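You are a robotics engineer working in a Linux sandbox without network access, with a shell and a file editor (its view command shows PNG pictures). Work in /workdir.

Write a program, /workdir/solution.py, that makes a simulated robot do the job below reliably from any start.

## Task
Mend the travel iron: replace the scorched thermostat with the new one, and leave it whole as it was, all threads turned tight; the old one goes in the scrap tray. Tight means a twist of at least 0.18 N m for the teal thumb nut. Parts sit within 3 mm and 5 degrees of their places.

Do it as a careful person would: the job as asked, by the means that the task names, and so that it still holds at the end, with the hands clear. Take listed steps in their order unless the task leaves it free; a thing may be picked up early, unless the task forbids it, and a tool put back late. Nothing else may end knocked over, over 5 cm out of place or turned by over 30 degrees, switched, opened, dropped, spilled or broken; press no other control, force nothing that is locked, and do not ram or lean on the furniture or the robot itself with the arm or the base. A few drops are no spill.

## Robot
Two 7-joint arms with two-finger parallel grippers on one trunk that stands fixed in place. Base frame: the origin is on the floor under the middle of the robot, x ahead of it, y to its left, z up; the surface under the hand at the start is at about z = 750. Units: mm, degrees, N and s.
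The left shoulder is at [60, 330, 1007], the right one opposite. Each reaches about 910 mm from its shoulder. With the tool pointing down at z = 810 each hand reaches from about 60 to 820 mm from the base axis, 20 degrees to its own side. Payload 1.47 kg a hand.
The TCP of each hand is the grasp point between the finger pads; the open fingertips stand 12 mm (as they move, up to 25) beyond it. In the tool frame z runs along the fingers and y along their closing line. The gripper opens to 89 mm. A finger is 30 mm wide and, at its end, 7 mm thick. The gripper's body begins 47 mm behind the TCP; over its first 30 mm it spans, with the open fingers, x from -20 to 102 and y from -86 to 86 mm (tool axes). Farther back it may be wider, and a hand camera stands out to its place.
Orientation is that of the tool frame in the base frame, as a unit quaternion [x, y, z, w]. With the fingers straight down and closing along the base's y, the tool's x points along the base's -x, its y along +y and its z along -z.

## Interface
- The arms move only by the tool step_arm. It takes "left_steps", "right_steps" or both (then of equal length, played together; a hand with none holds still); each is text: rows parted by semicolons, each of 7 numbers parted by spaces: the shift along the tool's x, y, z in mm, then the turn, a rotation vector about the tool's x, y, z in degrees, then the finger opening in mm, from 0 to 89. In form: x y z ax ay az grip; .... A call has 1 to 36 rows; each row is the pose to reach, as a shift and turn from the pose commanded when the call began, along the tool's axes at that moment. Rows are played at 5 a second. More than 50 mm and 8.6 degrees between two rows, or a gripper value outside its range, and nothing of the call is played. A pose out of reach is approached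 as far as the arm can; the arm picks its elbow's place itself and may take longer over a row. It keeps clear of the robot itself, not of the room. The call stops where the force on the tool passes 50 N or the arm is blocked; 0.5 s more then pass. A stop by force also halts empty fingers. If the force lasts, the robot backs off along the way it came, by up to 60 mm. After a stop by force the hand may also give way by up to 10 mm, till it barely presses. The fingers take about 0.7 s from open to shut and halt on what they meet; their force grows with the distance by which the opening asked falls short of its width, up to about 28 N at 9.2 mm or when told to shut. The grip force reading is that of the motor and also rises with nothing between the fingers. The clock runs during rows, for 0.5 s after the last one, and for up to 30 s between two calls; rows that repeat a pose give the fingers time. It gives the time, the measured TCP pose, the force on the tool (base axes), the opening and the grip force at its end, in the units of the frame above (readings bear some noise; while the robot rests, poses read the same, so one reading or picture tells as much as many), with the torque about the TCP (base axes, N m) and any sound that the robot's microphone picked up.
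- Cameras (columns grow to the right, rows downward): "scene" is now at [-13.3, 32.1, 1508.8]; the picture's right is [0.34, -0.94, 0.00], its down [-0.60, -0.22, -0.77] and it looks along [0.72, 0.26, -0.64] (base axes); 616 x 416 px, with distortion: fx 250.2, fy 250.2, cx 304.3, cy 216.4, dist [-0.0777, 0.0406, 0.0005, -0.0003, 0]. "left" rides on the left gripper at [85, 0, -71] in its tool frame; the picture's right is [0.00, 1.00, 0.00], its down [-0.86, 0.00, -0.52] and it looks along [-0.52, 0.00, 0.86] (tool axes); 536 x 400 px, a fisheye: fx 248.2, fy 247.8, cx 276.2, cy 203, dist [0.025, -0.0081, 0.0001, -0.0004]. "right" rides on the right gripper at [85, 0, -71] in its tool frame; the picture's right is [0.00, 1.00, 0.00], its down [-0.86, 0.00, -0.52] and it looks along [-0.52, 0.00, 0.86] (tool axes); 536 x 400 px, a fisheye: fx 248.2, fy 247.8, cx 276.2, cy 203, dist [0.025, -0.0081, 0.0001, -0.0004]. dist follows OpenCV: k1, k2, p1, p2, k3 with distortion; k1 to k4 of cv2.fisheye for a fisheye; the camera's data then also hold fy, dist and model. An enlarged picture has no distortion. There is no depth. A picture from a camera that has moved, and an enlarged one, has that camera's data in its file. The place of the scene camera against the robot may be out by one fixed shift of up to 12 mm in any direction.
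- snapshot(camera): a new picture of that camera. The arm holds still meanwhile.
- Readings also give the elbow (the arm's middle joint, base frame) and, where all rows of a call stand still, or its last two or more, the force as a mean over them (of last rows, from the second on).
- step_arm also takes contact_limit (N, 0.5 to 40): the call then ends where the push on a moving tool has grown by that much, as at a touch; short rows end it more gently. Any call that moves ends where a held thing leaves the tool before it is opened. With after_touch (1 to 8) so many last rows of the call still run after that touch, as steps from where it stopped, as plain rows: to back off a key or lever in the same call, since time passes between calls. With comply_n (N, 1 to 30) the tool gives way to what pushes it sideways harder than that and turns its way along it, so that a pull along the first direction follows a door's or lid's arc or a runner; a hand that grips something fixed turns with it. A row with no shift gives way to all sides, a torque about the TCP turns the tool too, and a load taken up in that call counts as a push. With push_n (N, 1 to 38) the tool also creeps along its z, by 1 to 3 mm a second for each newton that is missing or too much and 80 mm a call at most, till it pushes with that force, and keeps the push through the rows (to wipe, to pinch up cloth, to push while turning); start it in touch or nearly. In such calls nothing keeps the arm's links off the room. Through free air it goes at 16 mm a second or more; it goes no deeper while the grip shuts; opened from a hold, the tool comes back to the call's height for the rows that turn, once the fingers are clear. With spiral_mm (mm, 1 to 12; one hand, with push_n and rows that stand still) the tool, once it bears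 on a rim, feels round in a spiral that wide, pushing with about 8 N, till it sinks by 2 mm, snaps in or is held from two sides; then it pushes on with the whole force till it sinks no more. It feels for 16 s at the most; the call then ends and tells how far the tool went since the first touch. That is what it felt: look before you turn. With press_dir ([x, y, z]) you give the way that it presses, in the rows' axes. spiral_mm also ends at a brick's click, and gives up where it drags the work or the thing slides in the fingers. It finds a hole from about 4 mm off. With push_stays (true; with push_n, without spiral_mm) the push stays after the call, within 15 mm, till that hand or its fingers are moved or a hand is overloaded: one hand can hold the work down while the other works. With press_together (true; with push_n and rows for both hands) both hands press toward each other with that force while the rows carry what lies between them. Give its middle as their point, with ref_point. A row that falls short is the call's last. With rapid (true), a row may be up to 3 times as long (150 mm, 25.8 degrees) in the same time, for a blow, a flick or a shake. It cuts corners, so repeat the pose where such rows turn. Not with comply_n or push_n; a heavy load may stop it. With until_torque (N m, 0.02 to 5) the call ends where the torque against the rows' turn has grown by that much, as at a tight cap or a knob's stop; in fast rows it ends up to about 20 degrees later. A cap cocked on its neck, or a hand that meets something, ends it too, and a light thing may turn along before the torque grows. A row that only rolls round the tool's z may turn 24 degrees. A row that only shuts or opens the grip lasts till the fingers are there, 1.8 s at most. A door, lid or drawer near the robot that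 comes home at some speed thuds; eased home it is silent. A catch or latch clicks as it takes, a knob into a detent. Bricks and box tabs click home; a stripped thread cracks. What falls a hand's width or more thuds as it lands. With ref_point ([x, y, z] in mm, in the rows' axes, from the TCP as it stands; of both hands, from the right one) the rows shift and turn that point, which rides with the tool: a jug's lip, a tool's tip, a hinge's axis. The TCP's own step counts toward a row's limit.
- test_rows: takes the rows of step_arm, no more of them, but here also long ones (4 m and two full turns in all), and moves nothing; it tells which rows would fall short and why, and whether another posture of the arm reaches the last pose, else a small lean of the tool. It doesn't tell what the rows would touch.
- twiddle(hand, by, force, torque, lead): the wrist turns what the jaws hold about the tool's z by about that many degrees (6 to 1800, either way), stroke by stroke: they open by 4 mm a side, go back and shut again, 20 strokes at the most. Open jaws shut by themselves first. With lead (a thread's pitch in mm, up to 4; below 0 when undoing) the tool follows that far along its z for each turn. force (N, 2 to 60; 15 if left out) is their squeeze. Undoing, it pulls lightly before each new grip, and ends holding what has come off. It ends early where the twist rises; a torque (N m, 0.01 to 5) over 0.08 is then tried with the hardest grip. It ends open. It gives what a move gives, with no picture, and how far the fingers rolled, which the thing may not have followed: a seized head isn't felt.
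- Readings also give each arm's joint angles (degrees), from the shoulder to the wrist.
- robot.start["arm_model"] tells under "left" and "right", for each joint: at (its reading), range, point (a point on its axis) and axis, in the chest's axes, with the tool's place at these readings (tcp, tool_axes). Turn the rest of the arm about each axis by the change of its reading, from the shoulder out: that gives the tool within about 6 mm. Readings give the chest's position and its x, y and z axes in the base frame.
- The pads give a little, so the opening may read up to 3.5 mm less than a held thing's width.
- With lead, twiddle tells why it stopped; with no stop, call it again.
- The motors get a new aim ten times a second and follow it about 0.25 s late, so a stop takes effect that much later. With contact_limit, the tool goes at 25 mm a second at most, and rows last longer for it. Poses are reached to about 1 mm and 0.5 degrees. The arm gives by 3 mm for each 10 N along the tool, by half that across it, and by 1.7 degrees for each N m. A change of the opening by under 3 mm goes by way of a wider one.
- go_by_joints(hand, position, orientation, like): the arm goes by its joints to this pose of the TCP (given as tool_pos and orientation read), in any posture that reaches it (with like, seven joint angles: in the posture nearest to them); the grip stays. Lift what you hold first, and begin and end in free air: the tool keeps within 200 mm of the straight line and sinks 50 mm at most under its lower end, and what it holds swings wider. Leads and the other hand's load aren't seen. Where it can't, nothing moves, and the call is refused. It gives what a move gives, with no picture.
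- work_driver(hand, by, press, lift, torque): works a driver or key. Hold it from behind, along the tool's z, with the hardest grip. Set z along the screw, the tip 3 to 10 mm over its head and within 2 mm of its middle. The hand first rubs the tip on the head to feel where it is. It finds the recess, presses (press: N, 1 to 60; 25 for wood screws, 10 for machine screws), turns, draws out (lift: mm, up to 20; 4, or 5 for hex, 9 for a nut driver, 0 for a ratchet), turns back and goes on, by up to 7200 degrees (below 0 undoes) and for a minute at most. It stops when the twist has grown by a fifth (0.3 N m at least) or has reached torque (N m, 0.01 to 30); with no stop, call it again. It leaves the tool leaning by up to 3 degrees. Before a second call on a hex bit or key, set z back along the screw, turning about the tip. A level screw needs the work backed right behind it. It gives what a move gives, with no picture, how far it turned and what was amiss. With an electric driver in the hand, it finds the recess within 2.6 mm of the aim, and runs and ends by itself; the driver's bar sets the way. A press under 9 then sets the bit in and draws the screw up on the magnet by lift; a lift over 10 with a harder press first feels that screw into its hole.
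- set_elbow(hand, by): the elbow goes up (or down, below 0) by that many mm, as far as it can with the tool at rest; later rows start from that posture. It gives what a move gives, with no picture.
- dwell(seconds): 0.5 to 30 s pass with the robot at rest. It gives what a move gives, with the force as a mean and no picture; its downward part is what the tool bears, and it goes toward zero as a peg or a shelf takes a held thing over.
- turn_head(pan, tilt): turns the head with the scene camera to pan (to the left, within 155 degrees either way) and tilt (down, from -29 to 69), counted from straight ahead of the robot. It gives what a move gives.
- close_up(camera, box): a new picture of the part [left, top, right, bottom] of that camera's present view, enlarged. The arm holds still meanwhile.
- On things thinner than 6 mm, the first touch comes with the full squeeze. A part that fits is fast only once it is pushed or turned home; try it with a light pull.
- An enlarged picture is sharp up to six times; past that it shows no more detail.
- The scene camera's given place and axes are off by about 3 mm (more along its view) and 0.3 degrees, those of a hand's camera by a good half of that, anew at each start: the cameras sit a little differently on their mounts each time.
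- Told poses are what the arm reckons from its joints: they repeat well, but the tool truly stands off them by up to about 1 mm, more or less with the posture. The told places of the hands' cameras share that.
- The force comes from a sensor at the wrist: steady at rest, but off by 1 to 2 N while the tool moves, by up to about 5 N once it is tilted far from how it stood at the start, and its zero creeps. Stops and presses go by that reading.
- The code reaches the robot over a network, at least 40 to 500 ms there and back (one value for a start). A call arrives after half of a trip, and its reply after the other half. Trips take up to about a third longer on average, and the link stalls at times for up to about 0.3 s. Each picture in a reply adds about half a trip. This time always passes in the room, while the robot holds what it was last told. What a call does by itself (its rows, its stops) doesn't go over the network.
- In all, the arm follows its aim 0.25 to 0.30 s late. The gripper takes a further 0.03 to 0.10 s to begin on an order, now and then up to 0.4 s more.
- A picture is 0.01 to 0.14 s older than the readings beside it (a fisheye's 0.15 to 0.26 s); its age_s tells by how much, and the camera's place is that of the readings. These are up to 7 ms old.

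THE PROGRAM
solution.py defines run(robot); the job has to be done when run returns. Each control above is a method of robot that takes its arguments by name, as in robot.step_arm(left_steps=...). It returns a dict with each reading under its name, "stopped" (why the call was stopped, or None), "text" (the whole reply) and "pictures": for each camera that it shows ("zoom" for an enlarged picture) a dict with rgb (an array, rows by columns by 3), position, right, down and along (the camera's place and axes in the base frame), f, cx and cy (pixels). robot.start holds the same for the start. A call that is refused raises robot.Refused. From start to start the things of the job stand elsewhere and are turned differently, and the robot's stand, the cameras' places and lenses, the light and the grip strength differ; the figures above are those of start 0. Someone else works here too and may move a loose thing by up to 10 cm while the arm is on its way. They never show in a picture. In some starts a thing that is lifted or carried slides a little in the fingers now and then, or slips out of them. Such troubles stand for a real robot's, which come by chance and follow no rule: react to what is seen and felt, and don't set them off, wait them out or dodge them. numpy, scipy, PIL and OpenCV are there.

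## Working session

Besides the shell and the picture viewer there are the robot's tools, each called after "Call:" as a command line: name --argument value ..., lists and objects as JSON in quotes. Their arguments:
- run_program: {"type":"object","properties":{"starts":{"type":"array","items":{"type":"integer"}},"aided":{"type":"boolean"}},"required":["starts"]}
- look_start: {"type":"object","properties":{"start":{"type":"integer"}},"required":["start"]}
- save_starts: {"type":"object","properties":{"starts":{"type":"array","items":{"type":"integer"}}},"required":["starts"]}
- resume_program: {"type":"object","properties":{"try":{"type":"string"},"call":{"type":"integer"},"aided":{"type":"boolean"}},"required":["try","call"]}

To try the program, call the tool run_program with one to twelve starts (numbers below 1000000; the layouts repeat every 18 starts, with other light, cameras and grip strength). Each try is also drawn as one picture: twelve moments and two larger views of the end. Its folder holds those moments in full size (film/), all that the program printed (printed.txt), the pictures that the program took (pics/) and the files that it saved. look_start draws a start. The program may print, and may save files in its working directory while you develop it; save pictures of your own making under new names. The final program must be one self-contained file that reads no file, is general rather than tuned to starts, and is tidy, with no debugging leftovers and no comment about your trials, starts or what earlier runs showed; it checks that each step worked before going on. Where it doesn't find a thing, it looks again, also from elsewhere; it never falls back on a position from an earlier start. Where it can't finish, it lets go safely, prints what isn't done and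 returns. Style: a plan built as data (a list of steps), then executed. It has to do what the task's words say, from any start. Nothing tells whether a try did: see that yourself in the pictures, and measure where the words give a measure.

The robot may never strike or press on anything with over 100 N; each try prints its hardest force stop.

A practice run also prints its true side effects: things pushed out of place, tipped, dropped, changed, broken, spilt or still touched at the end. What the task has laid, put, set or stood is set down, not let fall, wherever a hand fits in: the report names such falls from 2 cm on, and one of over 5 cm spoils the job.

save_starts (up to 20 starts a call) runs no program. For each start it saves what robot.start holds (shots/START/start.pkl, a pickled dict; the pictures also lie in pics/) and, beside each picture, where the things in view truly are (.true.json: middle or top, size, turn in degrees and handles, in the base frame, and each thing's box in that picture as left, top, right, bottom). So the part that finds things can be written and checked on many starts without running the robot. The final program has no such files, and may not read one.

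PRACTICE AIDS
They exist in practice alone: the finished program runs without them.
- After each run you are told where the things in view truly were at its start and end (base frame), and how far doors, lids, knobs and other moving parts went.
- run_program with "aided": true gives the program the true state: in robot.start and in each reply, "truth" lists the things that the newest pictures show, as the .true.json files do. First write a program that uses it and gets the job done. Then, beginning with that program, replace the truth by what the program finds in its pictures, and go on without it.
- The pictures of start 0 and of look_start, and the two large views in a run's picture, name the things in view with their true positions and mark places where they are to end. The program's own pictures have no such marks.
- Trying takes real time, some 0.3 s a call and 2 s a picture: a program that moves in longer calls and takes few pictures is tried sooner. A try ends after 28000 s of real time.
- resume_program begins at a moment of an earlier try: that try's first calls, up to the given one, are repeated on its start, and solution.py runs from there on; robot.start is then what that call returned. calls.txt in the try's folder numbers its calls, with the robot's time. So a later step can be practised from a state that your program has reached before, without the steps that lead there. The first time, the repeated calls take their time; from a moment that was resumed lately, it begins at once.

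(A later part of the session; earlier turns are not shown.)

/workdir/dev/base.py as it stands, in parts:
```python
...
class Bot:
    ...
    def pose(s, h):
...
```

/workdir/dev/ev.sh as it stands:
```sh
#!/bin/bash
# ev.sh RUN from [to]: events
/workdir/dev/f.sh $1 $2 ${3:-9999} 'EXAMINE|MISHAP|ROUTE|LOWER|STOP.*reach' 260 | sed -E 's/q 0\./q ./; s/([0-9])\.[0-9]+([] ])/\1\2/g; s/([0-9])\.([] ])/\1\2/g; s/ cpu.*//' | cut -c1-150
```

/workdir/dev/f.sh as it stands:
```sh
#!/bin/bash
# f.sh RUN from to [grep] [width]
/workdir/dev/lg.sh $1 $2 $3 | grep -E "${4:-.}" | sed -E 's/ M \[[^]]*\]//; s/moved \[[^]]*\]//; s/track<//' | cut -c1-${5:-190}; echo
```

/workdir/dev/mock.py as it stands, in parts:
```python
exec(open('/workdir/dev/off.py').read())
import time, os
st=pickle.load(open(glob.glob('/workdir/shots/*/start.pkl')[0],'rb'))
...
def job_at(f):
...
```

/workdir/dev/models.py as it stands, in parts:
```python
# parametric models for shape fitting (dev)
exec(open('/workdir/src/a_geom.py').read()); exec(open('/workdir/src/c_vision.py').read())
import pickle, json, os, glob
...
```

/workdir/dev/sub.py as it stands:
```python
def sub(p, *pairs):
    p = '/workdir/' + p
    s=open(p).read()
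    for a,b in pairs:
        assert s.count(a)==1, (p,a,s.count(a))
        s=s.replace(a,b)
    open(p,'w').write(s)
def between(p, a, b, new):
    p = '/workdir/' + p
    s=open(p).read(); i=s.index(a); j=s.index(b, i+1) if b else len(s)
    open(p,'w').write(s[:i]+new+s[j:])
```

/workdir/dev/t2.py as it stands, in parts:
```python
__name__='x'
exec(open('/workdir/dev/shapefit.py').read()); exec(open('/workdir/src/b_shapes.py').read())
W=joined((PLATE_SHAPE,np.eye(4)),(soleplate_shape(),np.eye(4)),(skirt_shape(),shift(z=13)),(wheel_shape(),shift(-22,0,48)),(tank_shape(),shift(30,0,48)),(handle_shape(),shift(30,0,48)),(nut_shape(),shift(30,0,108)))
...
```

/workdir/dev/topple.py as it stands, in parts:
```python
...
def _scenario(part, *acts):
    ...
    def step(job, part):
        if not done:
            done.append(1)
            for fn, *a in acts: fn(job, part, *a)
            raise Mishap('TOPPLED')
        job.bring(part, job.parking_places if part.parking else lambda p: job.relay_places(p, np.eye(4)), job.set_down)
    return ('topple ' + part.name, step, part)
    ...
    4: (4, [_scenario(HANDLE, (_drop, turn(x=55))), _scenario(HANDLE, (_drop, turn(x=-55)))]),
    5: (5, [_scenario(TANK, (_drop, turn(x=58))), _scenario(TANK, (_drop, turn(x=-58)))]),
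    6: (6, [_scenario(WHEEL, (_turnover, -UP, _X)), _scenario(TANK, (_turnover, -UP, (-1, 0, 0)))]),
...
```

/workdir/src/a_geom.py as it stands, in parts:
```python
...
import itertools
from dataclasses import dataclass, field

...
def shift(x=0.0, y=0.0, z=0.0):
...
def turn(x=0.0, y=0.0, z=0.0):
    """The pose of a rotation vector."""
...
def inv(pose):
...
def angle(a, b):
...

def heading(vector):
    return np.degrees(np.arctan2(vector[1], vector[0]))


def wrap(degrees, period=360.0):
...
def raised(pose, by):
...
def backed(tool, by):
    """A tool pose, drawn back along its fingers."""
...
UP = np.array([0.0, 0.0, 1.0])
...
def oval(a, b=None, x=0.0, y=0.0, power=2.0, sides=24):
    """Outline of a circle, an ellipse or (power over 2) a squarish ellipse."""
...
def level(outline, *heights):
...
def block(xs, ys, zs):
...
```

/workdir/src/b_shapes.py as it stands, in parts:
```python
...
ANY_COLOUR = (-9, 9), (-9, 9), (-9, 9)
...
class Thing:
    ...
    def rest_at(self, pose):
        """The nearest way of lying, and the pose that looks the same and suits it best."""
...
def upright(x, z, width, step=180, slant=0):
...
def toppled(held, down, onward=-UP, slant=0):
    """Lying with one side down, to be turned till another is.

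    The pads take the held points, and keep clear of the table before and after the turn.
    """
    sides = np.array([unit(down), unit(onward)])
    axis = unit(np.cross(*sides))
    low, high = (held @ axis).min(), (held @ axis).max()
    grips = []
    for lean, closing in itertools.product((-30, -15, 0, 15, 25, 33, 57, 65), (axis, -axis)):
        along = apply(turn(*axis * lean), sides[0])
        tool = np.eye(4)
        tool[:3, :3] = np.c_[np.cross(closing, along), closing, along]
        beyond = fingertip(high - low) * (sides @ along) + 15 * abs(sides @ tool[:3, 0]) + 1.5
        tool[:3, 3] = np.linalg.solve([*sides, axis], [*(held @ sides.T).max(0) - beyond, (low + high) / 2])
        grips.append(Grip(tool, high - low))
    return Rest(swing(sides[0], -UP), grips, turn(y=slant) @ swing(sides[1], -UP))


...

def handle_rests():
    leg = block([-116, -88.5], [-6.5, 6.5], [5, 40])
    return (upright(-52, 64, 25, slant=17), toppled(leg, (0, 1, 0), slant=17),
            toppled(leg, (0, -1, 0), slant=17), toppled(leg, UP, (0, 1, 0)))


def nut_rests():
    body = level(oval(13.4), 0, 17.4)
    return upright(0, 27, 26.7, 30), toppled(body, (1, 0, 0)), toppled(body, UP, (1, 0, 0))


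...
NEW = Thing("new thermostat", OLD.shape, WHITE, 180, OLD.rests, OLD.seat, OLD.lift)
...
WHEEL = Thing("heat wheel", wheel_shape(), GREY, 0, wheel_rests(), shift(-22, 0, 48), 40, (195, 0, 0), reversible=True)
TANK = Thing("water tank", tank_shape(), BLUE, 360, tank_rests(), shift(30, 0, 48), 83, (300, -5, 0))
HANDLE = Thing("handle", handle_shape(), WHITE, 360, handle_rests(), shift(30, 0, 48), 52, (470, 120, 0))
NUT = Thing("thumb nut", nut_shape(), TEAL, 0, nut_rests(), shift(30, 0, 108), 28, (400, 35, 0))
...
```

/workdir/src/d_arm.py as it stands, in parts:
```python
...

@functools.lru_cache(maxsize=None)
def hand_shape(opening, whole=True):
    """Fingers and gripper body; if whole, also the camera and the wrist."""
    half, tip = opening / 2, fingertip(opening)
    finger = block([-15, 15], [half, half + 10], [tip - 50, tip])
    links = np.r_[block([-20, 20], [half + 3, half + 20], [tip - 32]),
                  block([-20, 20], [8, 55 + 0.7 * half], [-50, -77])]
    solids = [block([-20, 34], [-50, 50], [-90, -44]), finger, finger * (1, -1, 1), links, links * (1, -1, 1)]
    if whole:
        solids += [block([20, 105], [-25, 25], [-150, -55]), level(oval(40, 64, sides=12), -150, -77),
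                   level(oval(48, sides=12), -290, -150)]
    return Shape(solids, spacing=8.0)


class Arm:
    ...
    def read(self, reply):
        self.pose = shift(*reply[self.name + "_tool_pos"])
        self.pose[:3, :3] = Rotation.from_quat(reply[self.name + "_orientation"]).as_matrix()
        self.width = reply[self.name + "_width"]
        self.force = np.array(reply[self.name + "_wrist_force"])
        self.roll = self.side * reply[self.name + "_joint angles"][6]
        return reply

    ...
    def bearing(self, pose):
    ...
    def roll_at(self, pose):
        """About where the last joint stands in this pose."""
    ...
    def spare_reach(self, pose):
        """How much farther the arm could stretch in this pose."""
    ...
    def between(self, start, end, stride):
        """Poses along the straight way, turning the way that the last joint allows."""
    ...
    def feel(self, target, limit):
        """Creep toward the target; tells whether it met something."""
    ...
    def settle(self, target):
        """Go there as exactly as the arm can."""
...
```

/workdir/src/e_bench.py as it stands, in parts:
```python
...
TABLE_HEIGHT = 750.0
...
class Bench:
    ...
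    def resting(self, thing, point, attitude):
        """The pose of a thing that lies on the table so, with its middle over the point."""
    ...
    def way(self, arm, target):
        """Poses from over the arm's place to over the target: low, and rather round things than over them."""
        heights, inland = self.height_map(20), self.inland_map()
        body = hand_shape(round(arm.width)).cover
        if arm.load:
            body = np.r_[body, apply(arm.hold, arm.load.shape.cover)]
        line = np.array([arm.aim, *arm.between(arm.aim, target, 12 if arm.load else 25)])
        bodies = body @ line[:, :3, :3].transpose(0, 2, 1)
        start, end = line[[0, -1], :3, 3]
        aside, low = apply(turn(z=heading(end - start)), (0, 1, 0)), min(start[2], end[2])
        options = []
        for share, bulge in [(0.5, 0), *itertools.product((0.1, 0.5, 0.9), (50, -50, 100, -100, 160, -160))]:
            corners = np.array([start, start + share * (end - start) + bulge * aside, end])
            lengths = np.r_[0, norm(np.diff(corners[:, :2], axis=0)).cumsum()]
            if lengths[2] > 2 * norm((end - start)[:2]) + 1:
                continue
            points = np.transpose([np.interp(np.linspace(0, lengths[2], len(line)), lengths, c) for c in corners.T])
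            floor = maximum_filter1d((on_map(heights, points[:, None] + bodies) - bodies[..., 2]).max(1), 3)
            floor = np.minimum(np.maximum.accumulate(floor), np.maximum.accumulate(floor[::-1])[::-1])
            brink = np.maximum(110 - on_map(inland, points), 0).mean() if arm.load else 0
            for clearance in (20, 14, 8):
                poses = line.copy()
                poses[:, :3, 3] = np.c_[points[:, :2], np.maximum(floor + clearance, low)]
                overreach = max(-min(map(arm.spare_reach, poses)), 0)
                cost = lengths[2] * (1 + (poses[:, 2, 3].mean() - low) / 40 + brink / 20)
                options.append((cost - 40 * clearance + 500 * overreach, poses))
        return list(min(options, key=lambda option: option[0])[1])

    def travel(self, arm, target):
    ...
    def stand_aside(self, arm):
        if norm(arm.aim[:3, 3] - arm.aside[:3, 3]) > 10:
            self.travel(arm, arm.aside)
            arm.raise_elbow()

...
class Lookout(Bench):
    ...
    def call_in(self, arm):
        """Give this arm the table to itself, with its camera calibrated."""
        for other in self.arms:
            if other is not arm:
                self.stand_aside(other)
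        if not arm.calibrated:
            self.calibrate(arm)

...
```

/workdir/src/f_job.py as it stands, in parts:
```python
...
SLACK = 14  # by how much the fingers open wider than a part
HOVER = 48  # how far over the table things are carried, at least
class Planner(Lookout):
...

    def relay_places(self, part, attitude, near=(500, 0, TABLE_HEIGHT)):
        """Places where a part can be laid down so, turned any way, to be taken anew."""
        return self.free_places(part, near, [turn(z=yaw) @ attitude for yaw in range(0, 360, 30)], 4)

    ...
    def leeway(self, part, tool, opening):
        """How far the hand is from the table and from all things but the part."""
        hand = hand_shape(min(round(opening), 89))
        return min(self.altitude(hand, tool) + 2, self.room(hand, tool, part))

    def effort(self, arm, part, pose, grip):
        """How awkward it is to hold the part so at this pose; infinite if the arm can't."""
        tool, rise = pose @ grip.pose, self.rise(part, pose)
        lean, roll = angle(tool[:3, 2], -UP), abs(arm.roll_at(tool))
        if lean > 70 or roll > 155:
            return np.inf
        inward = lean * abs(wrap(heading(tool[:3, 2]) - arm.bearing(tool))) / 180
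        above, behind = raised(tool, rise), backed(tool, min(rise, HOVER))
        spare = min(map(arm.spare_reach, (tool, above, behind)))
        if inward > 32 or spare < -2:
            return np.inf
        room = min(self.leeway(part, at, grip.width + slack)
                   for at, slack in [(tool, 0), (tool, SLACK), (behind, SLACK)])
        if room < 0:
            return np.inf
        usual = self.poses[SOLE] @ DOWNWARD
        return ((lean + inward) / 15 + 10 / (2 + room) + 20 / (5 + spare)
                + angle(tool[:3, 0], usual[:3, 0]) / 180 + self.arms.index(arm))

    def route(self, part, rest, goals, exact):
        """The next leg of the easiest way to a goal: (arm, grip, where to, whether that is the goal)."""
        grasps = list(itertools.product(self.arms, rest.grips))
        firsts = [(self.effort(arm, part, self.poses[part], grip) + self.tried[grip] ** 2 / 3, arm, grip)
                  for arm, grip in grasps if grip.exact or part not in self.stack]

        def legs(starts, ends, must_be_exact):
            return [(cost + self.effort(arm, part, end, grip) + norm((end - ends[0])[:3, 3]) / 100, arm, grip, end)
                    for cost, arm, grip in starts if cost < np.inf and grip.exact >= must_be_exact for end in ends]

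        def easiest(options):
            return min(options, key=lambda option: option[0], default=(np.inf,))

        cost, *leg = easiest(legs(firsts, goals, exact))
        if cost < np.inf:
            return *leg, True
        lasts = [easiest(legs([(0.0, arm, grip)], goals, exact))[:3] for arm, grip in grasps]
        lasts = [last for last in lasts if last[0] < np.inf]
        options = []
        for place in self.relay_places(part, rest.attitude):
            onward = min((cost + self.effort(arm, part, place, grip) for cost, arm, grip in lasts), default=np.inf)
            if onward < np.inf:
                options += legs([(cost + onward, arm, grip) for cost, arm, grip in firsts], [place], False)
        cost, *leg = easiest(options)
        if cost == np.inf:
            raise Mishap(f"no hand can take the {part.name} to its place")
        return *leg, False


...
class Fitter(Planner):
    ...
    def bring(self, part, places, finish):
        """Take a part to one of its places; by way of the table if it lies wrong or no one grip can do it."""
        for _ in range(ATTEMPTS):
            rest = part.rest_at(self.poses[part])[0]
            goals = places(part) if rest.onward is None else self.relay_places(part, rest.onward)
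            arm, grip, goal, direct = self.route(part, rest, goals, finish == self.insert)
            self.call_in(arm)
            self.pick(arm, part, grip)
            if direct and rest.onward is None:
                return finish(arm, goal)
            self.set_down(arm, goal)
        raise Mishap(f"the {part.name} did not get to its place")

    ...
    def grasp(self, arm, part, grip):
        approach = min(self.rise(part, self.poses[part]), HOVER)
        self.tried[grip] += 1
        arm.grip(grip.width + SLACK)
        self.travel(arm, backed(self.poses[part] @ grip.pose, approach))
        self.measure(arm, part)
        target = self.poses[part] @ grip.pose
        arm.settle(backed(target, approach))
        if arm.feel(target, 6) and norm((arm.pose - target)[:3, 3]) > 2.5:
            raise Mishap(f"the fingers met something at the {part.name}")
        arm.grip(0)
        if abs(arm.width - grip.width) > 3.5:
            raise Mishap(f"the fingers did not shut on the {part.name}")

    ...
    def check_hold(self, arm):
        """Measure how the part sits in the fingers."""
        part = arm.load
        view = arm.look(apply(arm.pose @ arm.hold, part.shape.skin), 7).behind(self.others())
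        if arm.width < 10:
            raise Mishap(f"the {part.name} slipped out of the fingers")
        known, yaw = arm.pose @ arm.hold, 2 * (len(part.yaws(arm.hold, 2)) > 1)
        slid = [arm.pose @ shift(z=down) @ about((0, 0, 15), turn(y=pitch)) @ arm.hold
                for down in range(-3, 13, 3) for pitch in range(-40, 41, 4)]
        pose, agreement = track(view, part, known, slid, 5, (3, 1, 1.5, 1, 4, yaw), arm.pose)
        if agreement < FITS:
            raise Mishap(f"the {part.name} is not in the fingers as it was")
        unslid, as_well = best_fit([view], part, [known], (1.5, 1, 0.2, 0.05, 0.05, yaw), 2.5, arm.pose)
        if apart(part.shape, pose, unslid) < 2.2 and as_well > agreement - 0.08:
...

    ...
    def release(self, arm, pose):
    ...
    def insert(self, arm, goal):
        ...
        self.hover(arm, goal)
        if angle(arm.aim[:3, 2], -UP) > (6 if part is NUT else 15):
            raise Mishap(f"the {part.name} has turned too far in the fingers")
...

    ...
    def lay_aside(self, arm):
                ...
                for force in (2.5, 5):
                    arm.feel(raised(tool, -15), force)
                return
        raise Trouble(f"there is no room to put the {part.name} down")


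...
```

View /tmp/a.png

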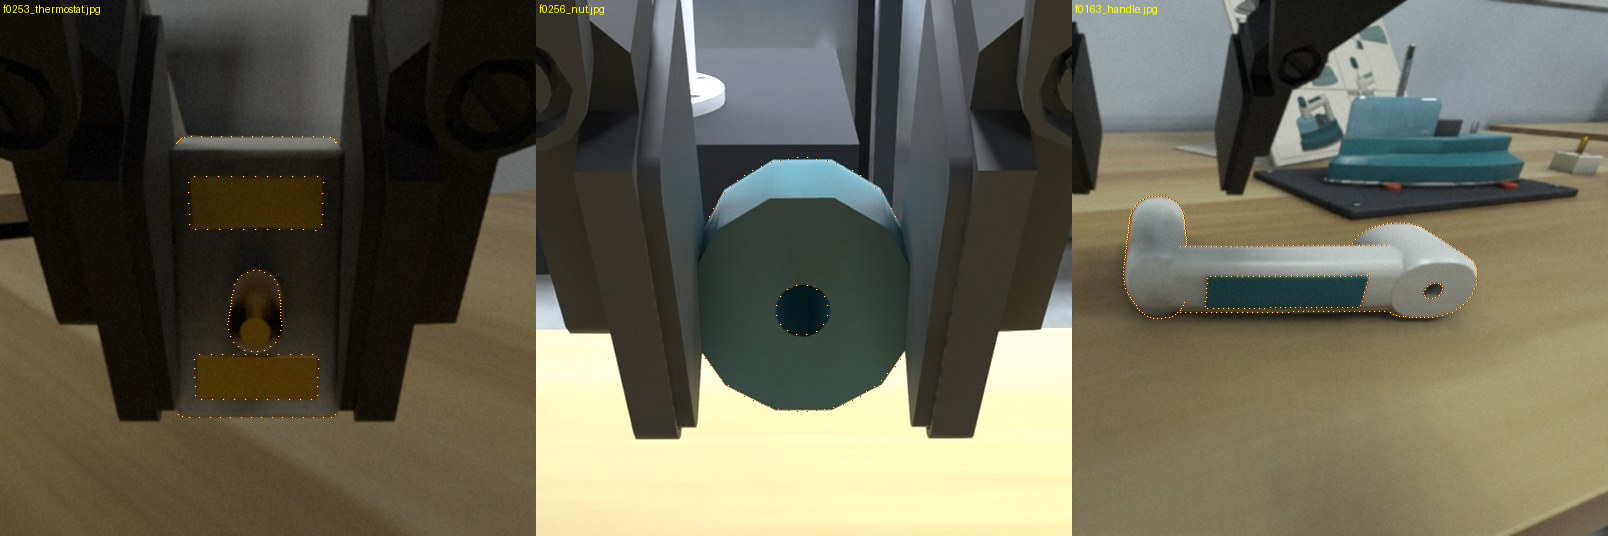

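```bash
cd /workdir && cat > /tmp/p.py <<'EOF'
import sys; sys.path.insert(0,'/workdir/dev')
from sub import *
sub('src/a_geom.py',("from dataclasses import dataclass, field","from dataclasses import dataclass, field, replace"))
sub('src/b_shapes.py',("(-30, -15, 0, 15, 25, 33, 57, 65)","(-30, -15, 0, 15, 30, 35, 55, 60)"))
between('src/b_shapes.py','def handle_rests','def nut_rests','''def handle_rests():
    leg, left, right = block([-116, -88.5], [-5.5, 5.5], [3.5, 32]), (0, 1, 0.06), (0, -1, 0.06)
    return (upright(-52, 64, 25, slant=17), toppled(leg, left, slant=17),
            toppled(leg, right, slant=17), toppled(leg, UP, left))


''')
sub('src/d_arm.py',('''

@functools.lru_cache(maxsize=None)
def hand_shape(opening, whole=True):
    """Fingers and gripper body; if whole, also the camera and the wrist."""''','''FLAT = 50  # beyond this lean of the hand, the wrist may turn over


@functools.lru_cache(maxsize=None)
def hand_shape(opening, whole=True, flat=False):
    """Fingers and gripper body; if whole, also the camera and the wrist; if flat, wherever the wrist may be."""'''),
('''                   level(oval(48, sides=12), -290, -150)]
''','''                   level(oval(48, sides=12), -290, -150)]
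    if flat:
        solids.append(level(oval(125, sides=12), -305, -195))
'''),
('''        self.roll = self.side * reply[self.name + "_joint angles"][6]
''','''        forearm, wrist, hand = reply[self.name + "_joint angles"][4:]
        self.turned_over = abs(forearm) > 75 or wrist < 10
        rolled = self.side * (forearm + hand)
        self.roll = rolled + wrap(self.roll_at(self.pose) - rolled)
'''))
sub('src/a_geom.py',('''def heading(vector):''','''def lean_of(tool):
    return angle(tool[:3, 2], -UP)


def heading(vector):'''))
sub('src/e_bench.py',("body = hand_shape(round(arm.width)).cover","body = hand_shape(round(arm.width), flat=max(lean_of(arm.aim), lean_of(target)) > FLAT).cover"),
('''            self.travel(arm, arm.aside)
''','''            swung = turn(z=arm.bearing(arm.aside) - arm.bearing(arm.aim)) @ arm.aim
            self.travel(arm, shift(*(arm.aside - swung)[:3, 3]) @ swung)
'''),
("            if other is not arm:\n","            if other is not arm or arm.turned_over:\n"),
("with its camera calibrated.","in a good posture and with its camera calibrated."))
sub('src/f_job.py',("hand = hand_shape(min(round(opening), 89))","hand = hand_shape(min(round(opening), 89), flat=lean_of(tool) > FLAT)"),
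("lean, roll = angle(tool[:3, 2], -UP), abs(arm.roll_at(tool))\n        if lean > 70 or roll > 155:\n            return np.inf\n        inward","lean = lean_of(tool)\n        inward"),
('''        above, behind = raised(tool, rise), backed(tool, min(rise, HOVER))
        spare = min(map(arm.spare_reach, (tool, above, behind)))
        if inward > 32 or spare < -2:
''','''        spare = min(arm.spare_reach(tool), arm.spare_reach(raised(tool, rise)))
        if lean > 62 or inward > 32 or abs(arm.roll_at(tool)) > 155 or not -2 < spare < 400:
'''),
("(tool, SLACK), (behind, SLACK)])","(tool, SLACK), (backed(tool, HOVER), SLACK)])"),
("for yaw in range(0, 360, 30)], 4)","for yaw in range(0, 360, 30)], 6)"),
("            rest = part.rest_at(self.poses[part])[0]\n","            rest, pose = part.rest_at(self.poses[part])\n"),
("self.relay_places(part, rest.onward)","self.relay_places(part, rest.onward, pose[:3, 3])"),
("self.travel(arm, backed(self.poses[part] @ grip.pose, approach))","self.travel(arm, raised(self.poses[part] @ grip.pose, approach))"),
("arm.settle(backed(target, approach))","arm.settle(raised(target, approach))"),
('''        """Measure how the part sits in the fingers."""
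        part = arm.load
''','''        """Measure how the part sits in the fingers; in their shade its colour tells nothing."""
        part = replace(arm.load, colour=ANY_COLOUR)
'''),
("angle(arm.aim[:3, 2], -UP) >","lean_of(arm.aim) >"),
('''                    arm.feel(raised(tool, -15), force)
                return
''','''                    arm.feel(raised(tool, -15), force)
                return self.release(arm, tool @ inv(grip.pose))
'''))
sub('dev/topple.py',("5: (5, [_scenario(TANK, (_drop, turn(x=58))), _scenario(TANK, (_drop, turn(x=-58)))]),","5: (5, [_scenario(TANK, (_turnover, -UP, (1, 4, 0))), _scenario(TANK, (_turnover, -UP, (1, -4, 0)))]),\n    7: (4, [_scenario(HANDLE, (_drop, turn(x=-50))), _scenario(HANDLE, (_drop, turn(x=35)))]),\n    1: (4, [_scenario(HANDLE, (_drop, turn(x=45))), _scenario(HANDLE, (_drop, turn(x=-35)))]),\n    10: (5, [_scenario(TANK, (_turnover, -UP, (1, -4, 0))), _scenario(HANDLE, (_drop, turn(x=-45)))]),"))
EOF
python /tmp/p.py && python build.py final && python dev/lint.py && cat > /tmp/t3.py <<'EOF'
exec(open('/workdir/dev/mock.py').read())
print([x['range'] for x in st['arm_model']['left']['joints']] if 'joints' in st['arm_model']['left'] else st['arm_model']['left'].keys())
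j,d=job_at('/workdir/runs/015_start12/v0249.pkl')
for a in j.arms: a.load=None
for part in (NUT,WHEEL,NEW,TANK,HANDLE):
  keep=j.poses.get(part)
  for k,rest in enumerate(part.rests[1:]):
    res=[]
    for yaw in (0,100,200,290):
      j.poses[part]=j.resting(part,np.array([530,620,750.]) if part is HANDLE else np.array([680,600,750.]),turn(z=yaw)@rest.attitude); hops=''; t=time.process_time()
      try:
        for _ in range(6):
          r=part.rest_at(j.poses[part])[0]
          if r.onward is None: break
          arm,grip,goal,direct=j.route(part,r,j.relay_places(part,r.onward,j.poses[part][:3,3]),False)
          a,b=j.poses[part]@grip.pose,goal@grip.pose
          hops+=' %s%s%.0f>%.0f'%(arm.name[0],'T' if direct else 'r',angle(a[:3,2],-UP),angle(b[:3,2],-UP)); j.poses[part]=goal
      except Mishap as e: hops+=' FAIL'
      res.append(hops+' (%.0fs)'%(time.process_time()-t))
    print(part.name,k+1,'w %.0f'%rest.grips[0].width,' |'.join(res))
  if keep is None: del j.poses[part]
  else: j.poses[part]=keep
EOF
OMP_NUM_THREADS=1 python /tmp/t3.py
```

```text
unused globals ['run']
unused attrs []
unknown attrs set()
long []
dict_keys(['at', 'range', 'point', 'axis', 'slides', 'tcp', 'tool_axes'])
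thumb nut 1 w 27  lr0>0 lT30>60 (5s) | lr0>0 lT60>30 (5s) | lT55>35 (0s) | lT35>55 (1s)
thumb nut 2 w 27  lr0>0 lT30>60 lT30>60 (5s) | lT30>60 lr0>0 lT30>60 (5s) | lT55>35 lr0>0 lT60>30 (5s) | lT35>55 lr0>0 lT30>60 (5s)
heat wheel 1 w 33  lr0>0 lT30>60 (4s) | lr0>0 lT60>30 (5s) | lT55>35 (0s) | lT35>55 (1s)
new thermostat 1 w 34  lr0>0 lT60>30 (5s) | lT60>30 (0s) | lT35>55 (1s) | lr0>0 lT30>60 (5s)
new thermostat 2 w 22  lr0>0 lT30>60 (5s) | lT30>60 (0s) | lT55>35 (0s) | lT35>55 (1s)
water tank 1 w 75  lr0>0 lT60>30 (4s) | lT30>60 (1s) | lT30>60 (1s) | lr0>0 lT30>60 (4s)
water tank 2 w 75  lT30>60 (1s) | lr0>0 lT30>60 (4s) | lT35>55 (1s) | lT55>35 (0s)
water tank 3 w 44  lT60>30 (0s) | lT35>55 (1s) | lr0>0 lT30>60 (5s) | lT30>60 (1s)
water tank 4 w 75  lT30>60 lr0>0 lT30>60 (4s) | lr0>0 lT30>60 lr0>0 lT30>60 (12s) | lT35>55 lr0>0 lT30>60 (5s) | lT55>35 lr0>0 lT60>30 (4s)
handle 1 w 28  lT35>60 (0s) | lT60>37 (0s) | lT35>60 (0s) | lT35>60 (0s)
handle 2 w 28  lT35>60 (0s) | lT35>60 (0s) | lT35>60 (0s) | lT60>37 (0s)
handle 3 w 28  lT30>57 FAIL (1s) | lT30>57 FAIL (1s) | lT30>57 FAIL (1s) | lT60>27 lT35>60 (0s)
```

```bash
cd /workdir && cat > /tmp/p.py <<'EOF'
import sys; sys.path.insert(0,'/workdir/dev')
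from sub import *
sub('src/f_job.py',("def relay_places(self, part, attitude, near=(500, 0, TABLE_HEIGHT)):","def relay_places(self, part, attitude, near):"),
('''        for place in self.relay_places(part, rest.attitude):
''','''        nearby = (500, 0, self.table), self.poses[part][:3, 3]
        for place in [place for near in nearby for place in self.relay_places(part, rest.attitude, near)]:
'''))
sub('dev/topple.py',("job.relay_places(p, np.eye(4))","job.relay_places(p, np.eye(4), (500, 0, 750))"))
EOF
python /tmp/p.py; sed -i 's/for part in (NUT,WHEEL,NEW,TANK,HANDLE)/for part in (HANDLE,)/; s/^print(\[x.*/print(st["arm_model"]["left"]["range"])/' /tmp/t3.py; OMP_NUM_THREADS=1 python /tmp/t3.py; python build.py dev +dev/which.py +dev/topple.py
```

```text
[[-175.0, 175.0], [-116.0, 118.0], [-175.0, 175.0], [-3.0, 181.0], [-175.0, 175.0], [-95.0, 178.0], [-175.0, 175.0]]
handle 1 w 28  lT35>60 (0s) | lT60>37 (0s) | lT35>60 (0s) | lT35>60 (0s)
handle 2 w 28  lT35>60 (0s) | lT35>60 (0s) | lT35>60 (0s) | lT60>37 (0s)
handle 3 w 28  lT30>57 lr0>0 lT35>60 (2s) | lT30>57 lr0>0 lT35>60 (2s) | lT30>57 lr0>0 lT35>60 (2s) | lT60>27 lT35>60 (0s)
```

Call:
run_program --starts '[1,3,4,5,7,10]' --aided true

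```text
start 1: the program ran to its end; ended at 704 s after 347 calls; force stops 0; side effects: none; picture: runs/017_start1/film.png
truly, at the start (base frame, mm): new thermostat middle [583.0, 71.0, 770.0], turned 122.0 degrees; teal iron skirt middle [743.0, 202.0, 780.0], turned -90.0 degrees; grey heat wheel middle [743.0, 180.0, 805.0], turned -90.0 degrees; blue water tank middle [743.0, 243.0, 814.0], turned -90.0 degrees; white iron handle middle [743.0, 183.0, 828.0], turned -90.0 degrees; teal thumb nut middle [743.0, 232.0, 867.0], turned -90.0 degrees; scrap tray top [768.0, -19.0, 754.0], turned 123.0 degrees
truly, at the end (base frame, mm): new thermostat middle [583.0, 71.0, 770.0], turned 122.0 degrees; teal iron skirt middle [742.0, 201.0, 781.0], turned -89.0 degrees; grey heat wheel middle [742.0, 179.0, 805.0], turned -89.0 degrees; blue water tank middle [742.0, 243.0, 814.0], turned -89.0 degrees; white iron handle middle [570.0, 671.0, 767.0], turned -89.0 degrees; teal thumb nut middle [689.0, 601.0, 759.0], turned 75.0 degrees; scrap tray top [768.0, -19.0, 754.0], turned 123.0 degrees
Trying again: TOPPLED.
Trying again: TOPPLED.
Trying again: the handle slipped out of the fingers.
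The iron is mended.

start 3: the program ran to its end; ended at 720 s after 371 calls; force stops 0; side effects: none; picture: runs/017_start3/film.png
truly, at the start (base frame, mm): new thermostat middle [657.0, -37.0, 770.0], turned 79.0 degrees; teal iron skirt middle [643.0, 152.0, 780.0], turned -90.0 degrees; grey heat wheel middle [643.0, 130.0, 805.0], turned -90.0 degrees; blue water tank middle [643.0, 193.0, 814.0], turned -90.0 degrees; white iron handle middle [643.0, 133.0, 828.0], turned -90.0 degrees; teal thumb nut middle [643.0, 182.0, 867.0], turned -90.0 degrees; scrap tray top [763.0, -100.0, 754.0], turned -90.0 degrees
truly, at the end (base frame, mm): new thermostat middle [657.0, -37.0, 770.0], turned 79.0 degrees; teal iron skirt middle [643.0, 152.0, 780.0], turned -89.0 degrees; grey heat wheel middle [644.0, 130.0, 805.0], turned -89.0 degrees; blue water tank middle [643.0, 194.0, 814.0], turned -89.0 degrees; white iron handle middle [644.0, 133.0, 828.0], turned -89.0 degrees; teal thumb nut middle [600.0, 550.0, 759.0], turned -15.0 degrees; scrap tray top [763.0, -100.0, 754.0], turned -90.0 degrees; iron soleplate middle [643.0, 153.0, 813.0], turned -89.0 degrees
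Trying again: TOPPLED.
Trying again: the thumb nut is not where it should be.
Trying again: TOPPLED.
The iron is mended.

start 4: the program ran to its end; ended at 700 s after 303 calls; force stops 0; side effects: none; picture: runs/017_start4/film.png
truly, at the start (base frame, mm): new thermostat middle [698.0, -103.0, 770.0], turned -28.0 degrees; teal iron skirt middle [693.0, 152.0, 780.0], turned -90.0 degrees; grey heat wheel middle [693.0, 130.0, 805.0], turned -90.0 degrees; white iron handle middle [693.0, 133.0, 828.0], turned -90.0 degrees; teal thumb nut middle [693.0, 182.0, 867.0], turned -90.0 degrees; scrap tray top [586.0, -123.0, 754.0], turned -120.0 degrees; scrap tray middle [586.0, -123.0, 762.0], turned -120.0 degrees
truly, at the end (base frame, mm): new thermostat middle [698.0, -103.0, 770.0], turned -28.0 degrees; teal iron skirt middle [693.0, 152.0, 780.0], turned -89.0 degrees; grey heat wheel middle [693.0, 130.0, 805.0], turned -89.0 degrees; blue water tank middle [692.0, 193.0, 814.0], turned -89.0 degrees; white iron handle middle [560.0, 620.0, 767.0], turned -89.0 degrees; teal thumb nut middle [660.0, 550.0, 759.0], turned 90.0 degrees; scrap tray top [586.0, -123.0, 754.0], turned -120.0 degrees
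Trying again: TOPPLED.
Trying again: TOPPLED.
The iron is mended.

start 5: the program ran to its end; ended at 791 s after 385 calls; force stops 0; side effects: none; picture: runs/017_start5/film.png
truly, at the start (base frame, mm): new thermostat middle [426.0, 11.0, 770.0], turned 41.0 degrees; teal iron skirt middle [593.0, 202.0, 780.0], turned -90.0 degrees; grey heat wheel middle [593.0, 180.0, 805.0], turned -90.0 degrees; blue water tank middle [593.0, 243.0, 814.0], turned -90.0 degrees; white iron handle middle [593.0, 183.0, 828.0], turned -90.0 degrees; teal thumb nut middle [593.0, 232.0, 867.0], turned -90.0 degrees; scrap tray top [529.0, -90.0, 754.0], turned 99.0 degrees; scrap tray middle [529.0, -90.0, 762.0], turned 99.0 degrees; iron soleplate middle [593.0, 202.0, 813.0], turned -90.0 degrees
truly, at the end (base frame, mm): new thermostat middle [426.0, 11.0, 770.0], turned 41.0 degrees; teal iron skirt middle [593.0, 202.0, 781.0], turned -89.0 degrees; grey heat wheel middle [594.0, 180.0, 805.0], turned -89.0 degrees; blue water tank middle [590.0, 500.0, 766.0], turned -88.0 degrees; white iron handle middle [490.0, 650.0, 767.0], turned -90.0 degrees; teal thumb nut middle [560.0, 599.0, 759.0], turned 90.0 degrees; scrap tray top [529.0, -90.0, 754.0], turned 99.0 degrees; iron soleplate middle [593.0, 202.0, 813.0], turned -89.0 degrees; leaflet middle [865.0, 182.0, 883.0], turned -89.0 degrees
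Trying again: TOPPLED.
Trying again: the left arm stopped on its way: stopped in row 4 (left hand): the held thing left the tool; the commanded pose is now the measured one.
Trying again: TOPPLED.
The iron is mended.

start 7: the program ran to its end; ended at 616 s after 274 calls; force stops 0; side effects: none; picture: runs/017_start7/film.png
truly, at the start (base frame, mm): new thermostat middle [618.0, 34.0, 770.0], turned -56.0 degrees; teal iron skirt middle [593.0, 202.0, 780.0], turned -90.0 degrees; grey heat wheel middle [593.0, 180.0, 805.0], turned -90.0 degrees; blue water tank middle [593.0, 243.0, 814.0], turned -90.0 degrees; white iron handle middle [593.0, 183.0, 828.0], turned -90.0 degrees; teal thumb nut middle [593.0, 232.0, 867.0], turned -90.0 degrees; scrap tray top [713.0, -50.0, 754.0], turned -90.0 degrees; iron soleplate middle [593.0, 202.0, 813.0], turned -90.0 degrees
truly, at the end (base frame, mm): new thermostat middle [618.0, 34.0, 770.0], turned -56.0 degrees; teal iron skirt middle [593.0, 203.0, 780.0], turned -89.0 degrees; grey heat wheel middle [593.0, 181.0, 805.0], turned -89.0 degrees; blue water tank middle [592.0, 244.0, 814.0], turned -89.0 degrees; white iron handle middle [480.0, 640.0, 767.0], turned -90.0 degrees; teal thumb nut middle [560.0, 600.0, 759.0], turned 89.0 degrees; scrap tray top [713.0, -50.0, 754.0], turned -90.0 degrees
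Trying again: TOPPLED.
Trying again: TOPPLED.
The iron is mended.

start 10: the program ran to its end; ended at 716 s after 370 calls; force stops 0; side effects: travel iron handle is still touched; picture: runs/017_start10/film.png
truly, at the start (base frame, mm): new thermostat middle [435.0, -146.0, 770.0], turned -148.0 degrees; teal iron skirt middle [543.0, 52.0, 780.0], turned -90.0 degrees; grey heat wheel middle [543.0, 30.0, 805.0], turned -90.0 degrees; blue water tank middle [543.0, 93.0, 814.0], turned -90.0 degrees; white iron handle middle [543.0, 33.0, 828.0], turned -90.0 degrees; teal thumb nut middle [543.0, 82.0, 867.0], turned -90.0 degrees; scrap tray top [484.0, -244.0, 754.0], turned -93.0 degrees; scrap tray middle [484.0, -244.0, 762.0], turned -93.0 degrees; iron soleplate middle [543.0, 52.0, 813.0], turned -90.0 degrees
truly, at the end (base frame, mm): new thermostat middle [435.0, -146.0, 770.0], turned -148.0 degrees; teal iron skirt middle [543.0, 54.0, 781.0], turned -90.0 degrees; grey heat wheel middle [543.0, 32.0, 805.0], turned -90.0 degrees; blue water tank middle [550.0, 350.0, 766.0], turned -90.0 degrees; white iron handle middle [516.0, 591.0, 811.0], turned 85.0 degrees; teal thumb nut middle [509.0, 449.0, 759.0], turned 87.0 degrees; scrap tray top [484.0, -244.0, 754.0], turned -93.0 degrees
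Trying again: TOPPLED.
Trying again: TOPPLED.
Trying again: the fingers met something at the handle.
Trying again: the left arm stopped on its way: out of reach.
Trying again: the left arm stopped on its way: out of reach.
Trying again: the left arm stopped on its way: out of reach.
Trying again: the left arm stopped on its way: out of reach.
Trying again: the left arm stopped on its way: out of reach.
Trying again: the left arm stopped on its way: out of reach.
Stopped: it went wrong too often. Not done: topple handle.
```

```bash
cd /workdir; for s in 1 3 4 5 7 10; do echo == $s; dev/ev.sh 017_start$s 100 | grep -v 'LOWER.*True' | grep -v ROUTE | cut -c1-100; done | grep .; j() { dev/lg.sh $1 $2 $3 J | grep ' [lr] \[' | grep -E "${4:-.}" | sed -E 's/ M \[[^]]*\]//; s/\{.*\}//' | cut -c1-200; }; N=$(grep "fingers met" runs/017_start10/log.txt | head -1 | sed 's/\[\([0-9]*\).*/\1/'); j 017_start10 $((N-6)) $((N+10)); dev/f.sh 017_start10 $((N-14)) $N 'handle' 200
```

```text
== 1
[115 341] MISHAP ('TOPPLED',)
[141 373] EXAMINE handle [636 714 779] q .95 [652 676 724 10 14 -70]
[193 458] MISHAP ('TOPPLED',)
[219 488] EXAMINE handle [741 427 779] q .90 [706 481 767 65 80 75]
[260 555] MISHAP ('the handle slipped out of the fingers',)
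[285 587] EXAMINE handle [632 472 779] q .83 [716 491 767 92 -17 -16]
== 3
[119 338] EXAMINE thumb nut [556 434 757] q .86 [558 429 762 81 -54 -88]
[130 358] MISHAP ('the thumb nut is not where it should be',)
[154 392] EXAMINE thumb nut [605 415 757] q .88 [607 411 762 116 5 -134]
[261 548] MISHAP ('TOPPLED',)
[286 583] EXAMINE thumb nut [554 433 757] q .97 [550 429 769 128 -125 -1]
== 4
[113 353] MISHAP ('TOPPLED',)
[138 389] EXAMINE handle [595 379 779] q .89 [631 321 767 64 -81 -77]
[219 532] MISHAP ('TOPPLED',)
[244 571] EXAMINE handle [631 369 779] q .84 [673 435 767 -67 -78 73]
== 5
[170 434] MISHAP ('TOPPLED',)
[197 472] EXAMINE water tank [500 474 765] q .84 [517 474 767 -74 -73 92]
[218 525] MISHAP ('the left arm stopped on its way: stopped in row 4 (left hand): the held thing lef
[244 558] EXAMINE water tank [522 478 765] q .86 [516 479 749 0 0 -35]
[303 657] MISHAP ('TOPPLED',)
[329 691] EXAMINE water tank [495 484 765] q .85 [503 498 767 90 -24 -48]
== 7
[114 349] MISHAP ('TOPPLED',)
[139 385] EXAMINE handle [562 412 779] q .93 [612 474 767 -72 -70 65]
[218 530] MISHAP ('TOPPLED',)
[243 564] EXAMINE handle [560 489 779] q .98 [575 449 724 9 15 -66]
== 10
[151 387] MISHAP ('TOPPLED',)
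[178 420] EXAMINE water tank [441 334 765] q .88 [443 347 765 90 -1 -23]
[252 534] MISHAP ('TOPPLED',)
[279 562] EXAMINE handle [454 526 779] q .81 [475 600 767 -58 -89 84]
[295 604] MISHAP ('the fingers met something at the handle',)
[322 640] EXAMINE handle [453 526 779] q .87 [474 600 767 -58 -89 84]
[346 681] MISHAP ('the left arm stopped on its way: out of reach',)
[350 687] MISHAP ('the left arm stopped on its way: out of reach',)
[354 692] MISHAP ('the left arm stopped on its way: out of reach',)
[358 698] MISHAP ('the left arm stopped on its way: out of reach',)
[362 704] MISHAP ('the left arm stopped on its way: out of reach',)
[366 710] MISHAP ('the left arm stopped on its way: out of reach',)
[370 716] MISHAP ('the left arm stopped on its way: out of reach',)
[291 598] go<settle l [487.1 492.8 834.4] yaw -155.4 lean 59.8 F [-0.1 0.4 0.5] w 41.5 g 0.0 J [-34 2 15 152 -172 34 176]
[292 599] rest<settle l [486.9 492.8 834.3] yaw -155.4 lean 59.8 F [-0.2 0.3 0.2] w 41.5 g 0.2 J [-34 2 15 152 -172 34 176]
[293 600] go<settle l [485.6 492.7 835.1] yaw -156.0 lean 60.2 F [-0.1 0.4 0.4] w 41.5 g 0.2 J [-34 2 15 153 -173 35 176]
[294 601] rest<settle l [485.7 492.5 834.8] yaw -155.9 lean 60.1 F [-0.1 0.6 0.2] w 41.5 g 0.1 J [-34 2 15 153 -173 34 176]
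[295 604] feel<grasp l [485.5 492.1 790.2] yaw -156.2 lean 60.0 F [0.1 0.3 0.9] w 41.5 g 0.1 J [-43 12 22 153 -173 44 172]  STOP
[296 605] rest<let_go l [485.5 492.1 790.2] yaw -155.9 lean 60.1 F [-0.1 0.3 0.9] w 41.5 g 0.1 J [-43 12 22 153 -173 44 172]
[297 606] grip<let_go l [485.4 492.1 790.2] yaw -155.9 lean 60.1 F [0.0 0.4 0.9] w 41.5 g 0.1 J [-43 12 22 153 -173 44 172]
[298 612] feel<back_off l [485.5 492.0 867.6] yaw -155.9 lean 60.1 F [0.0 0.2 0.4] w 41.5 g 0.1 J [-123 54 90 157 -153 46 108] 
[299 613] feel<back_off l [485.2 492.2 878.6] yaw -155.9 lean 60.1 F [-0.3 0.5 0.3] w 41.5 g 0.0 J [-125 53 93 157 -150 44 107] 
[300 614] rest<let_go r [430.0 -659.5 1009.5] yaw -110.0 lean 0.2 F [-0.6 -0.1 -0.4] w 88.7 g 0.0 J [-39 3 -3 106 0 70 -112]
[301 615] grip<let_go r [430.0 -659.5 1009.5] yaw -110.0 lean 0.2 F [-0.5 0.1 -0.4] w 88.7 g 0.0 J [-39 3 -3 106 0 70 -112]
[302 617] go<travel l [429.7 659.7 879.5] yaw -135.3 lean 59.9 F [-0.2 0.2 0.5] w 41.5 g 0.0 J [-137 53 88 150 -149 44 106]
[303 619] go<travel l [429.1 659.6 1010.3] yaw -135.3 lean 59.8 F [0.1 0.2 0.6] w 41.5 g 0.1 J [-154 48 114 147 -118 34 88]
[304 623] raise_elbow<stand_aside l [430.2 659.7 1010.3] yaw 110.1 lean 0.1 F [-0.2 0.4 0.3] w 41.5 g 0.0 J [-44 4 2 106 0 71 -111]
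[285 589] STEP 6 topple handle
[285 589] ROUTE handle left grip [-102.25 -21.39 33.71 26.19 -26.19 87.21] to [550. 571.77 723.82 13.34 13.34 -89.28] True cpu 0.2
[290 597] FIT refresh handle q 0.90 tint 0.78 n 1/1 mid [468.5 543.4 765.5] yaw 114.1 tilt 93.4  ERR [0.5 0.4 -0.5] yaw -66.0 tilt 93
[295 604] MISHAP ('the fingers met something at the handle',)
```

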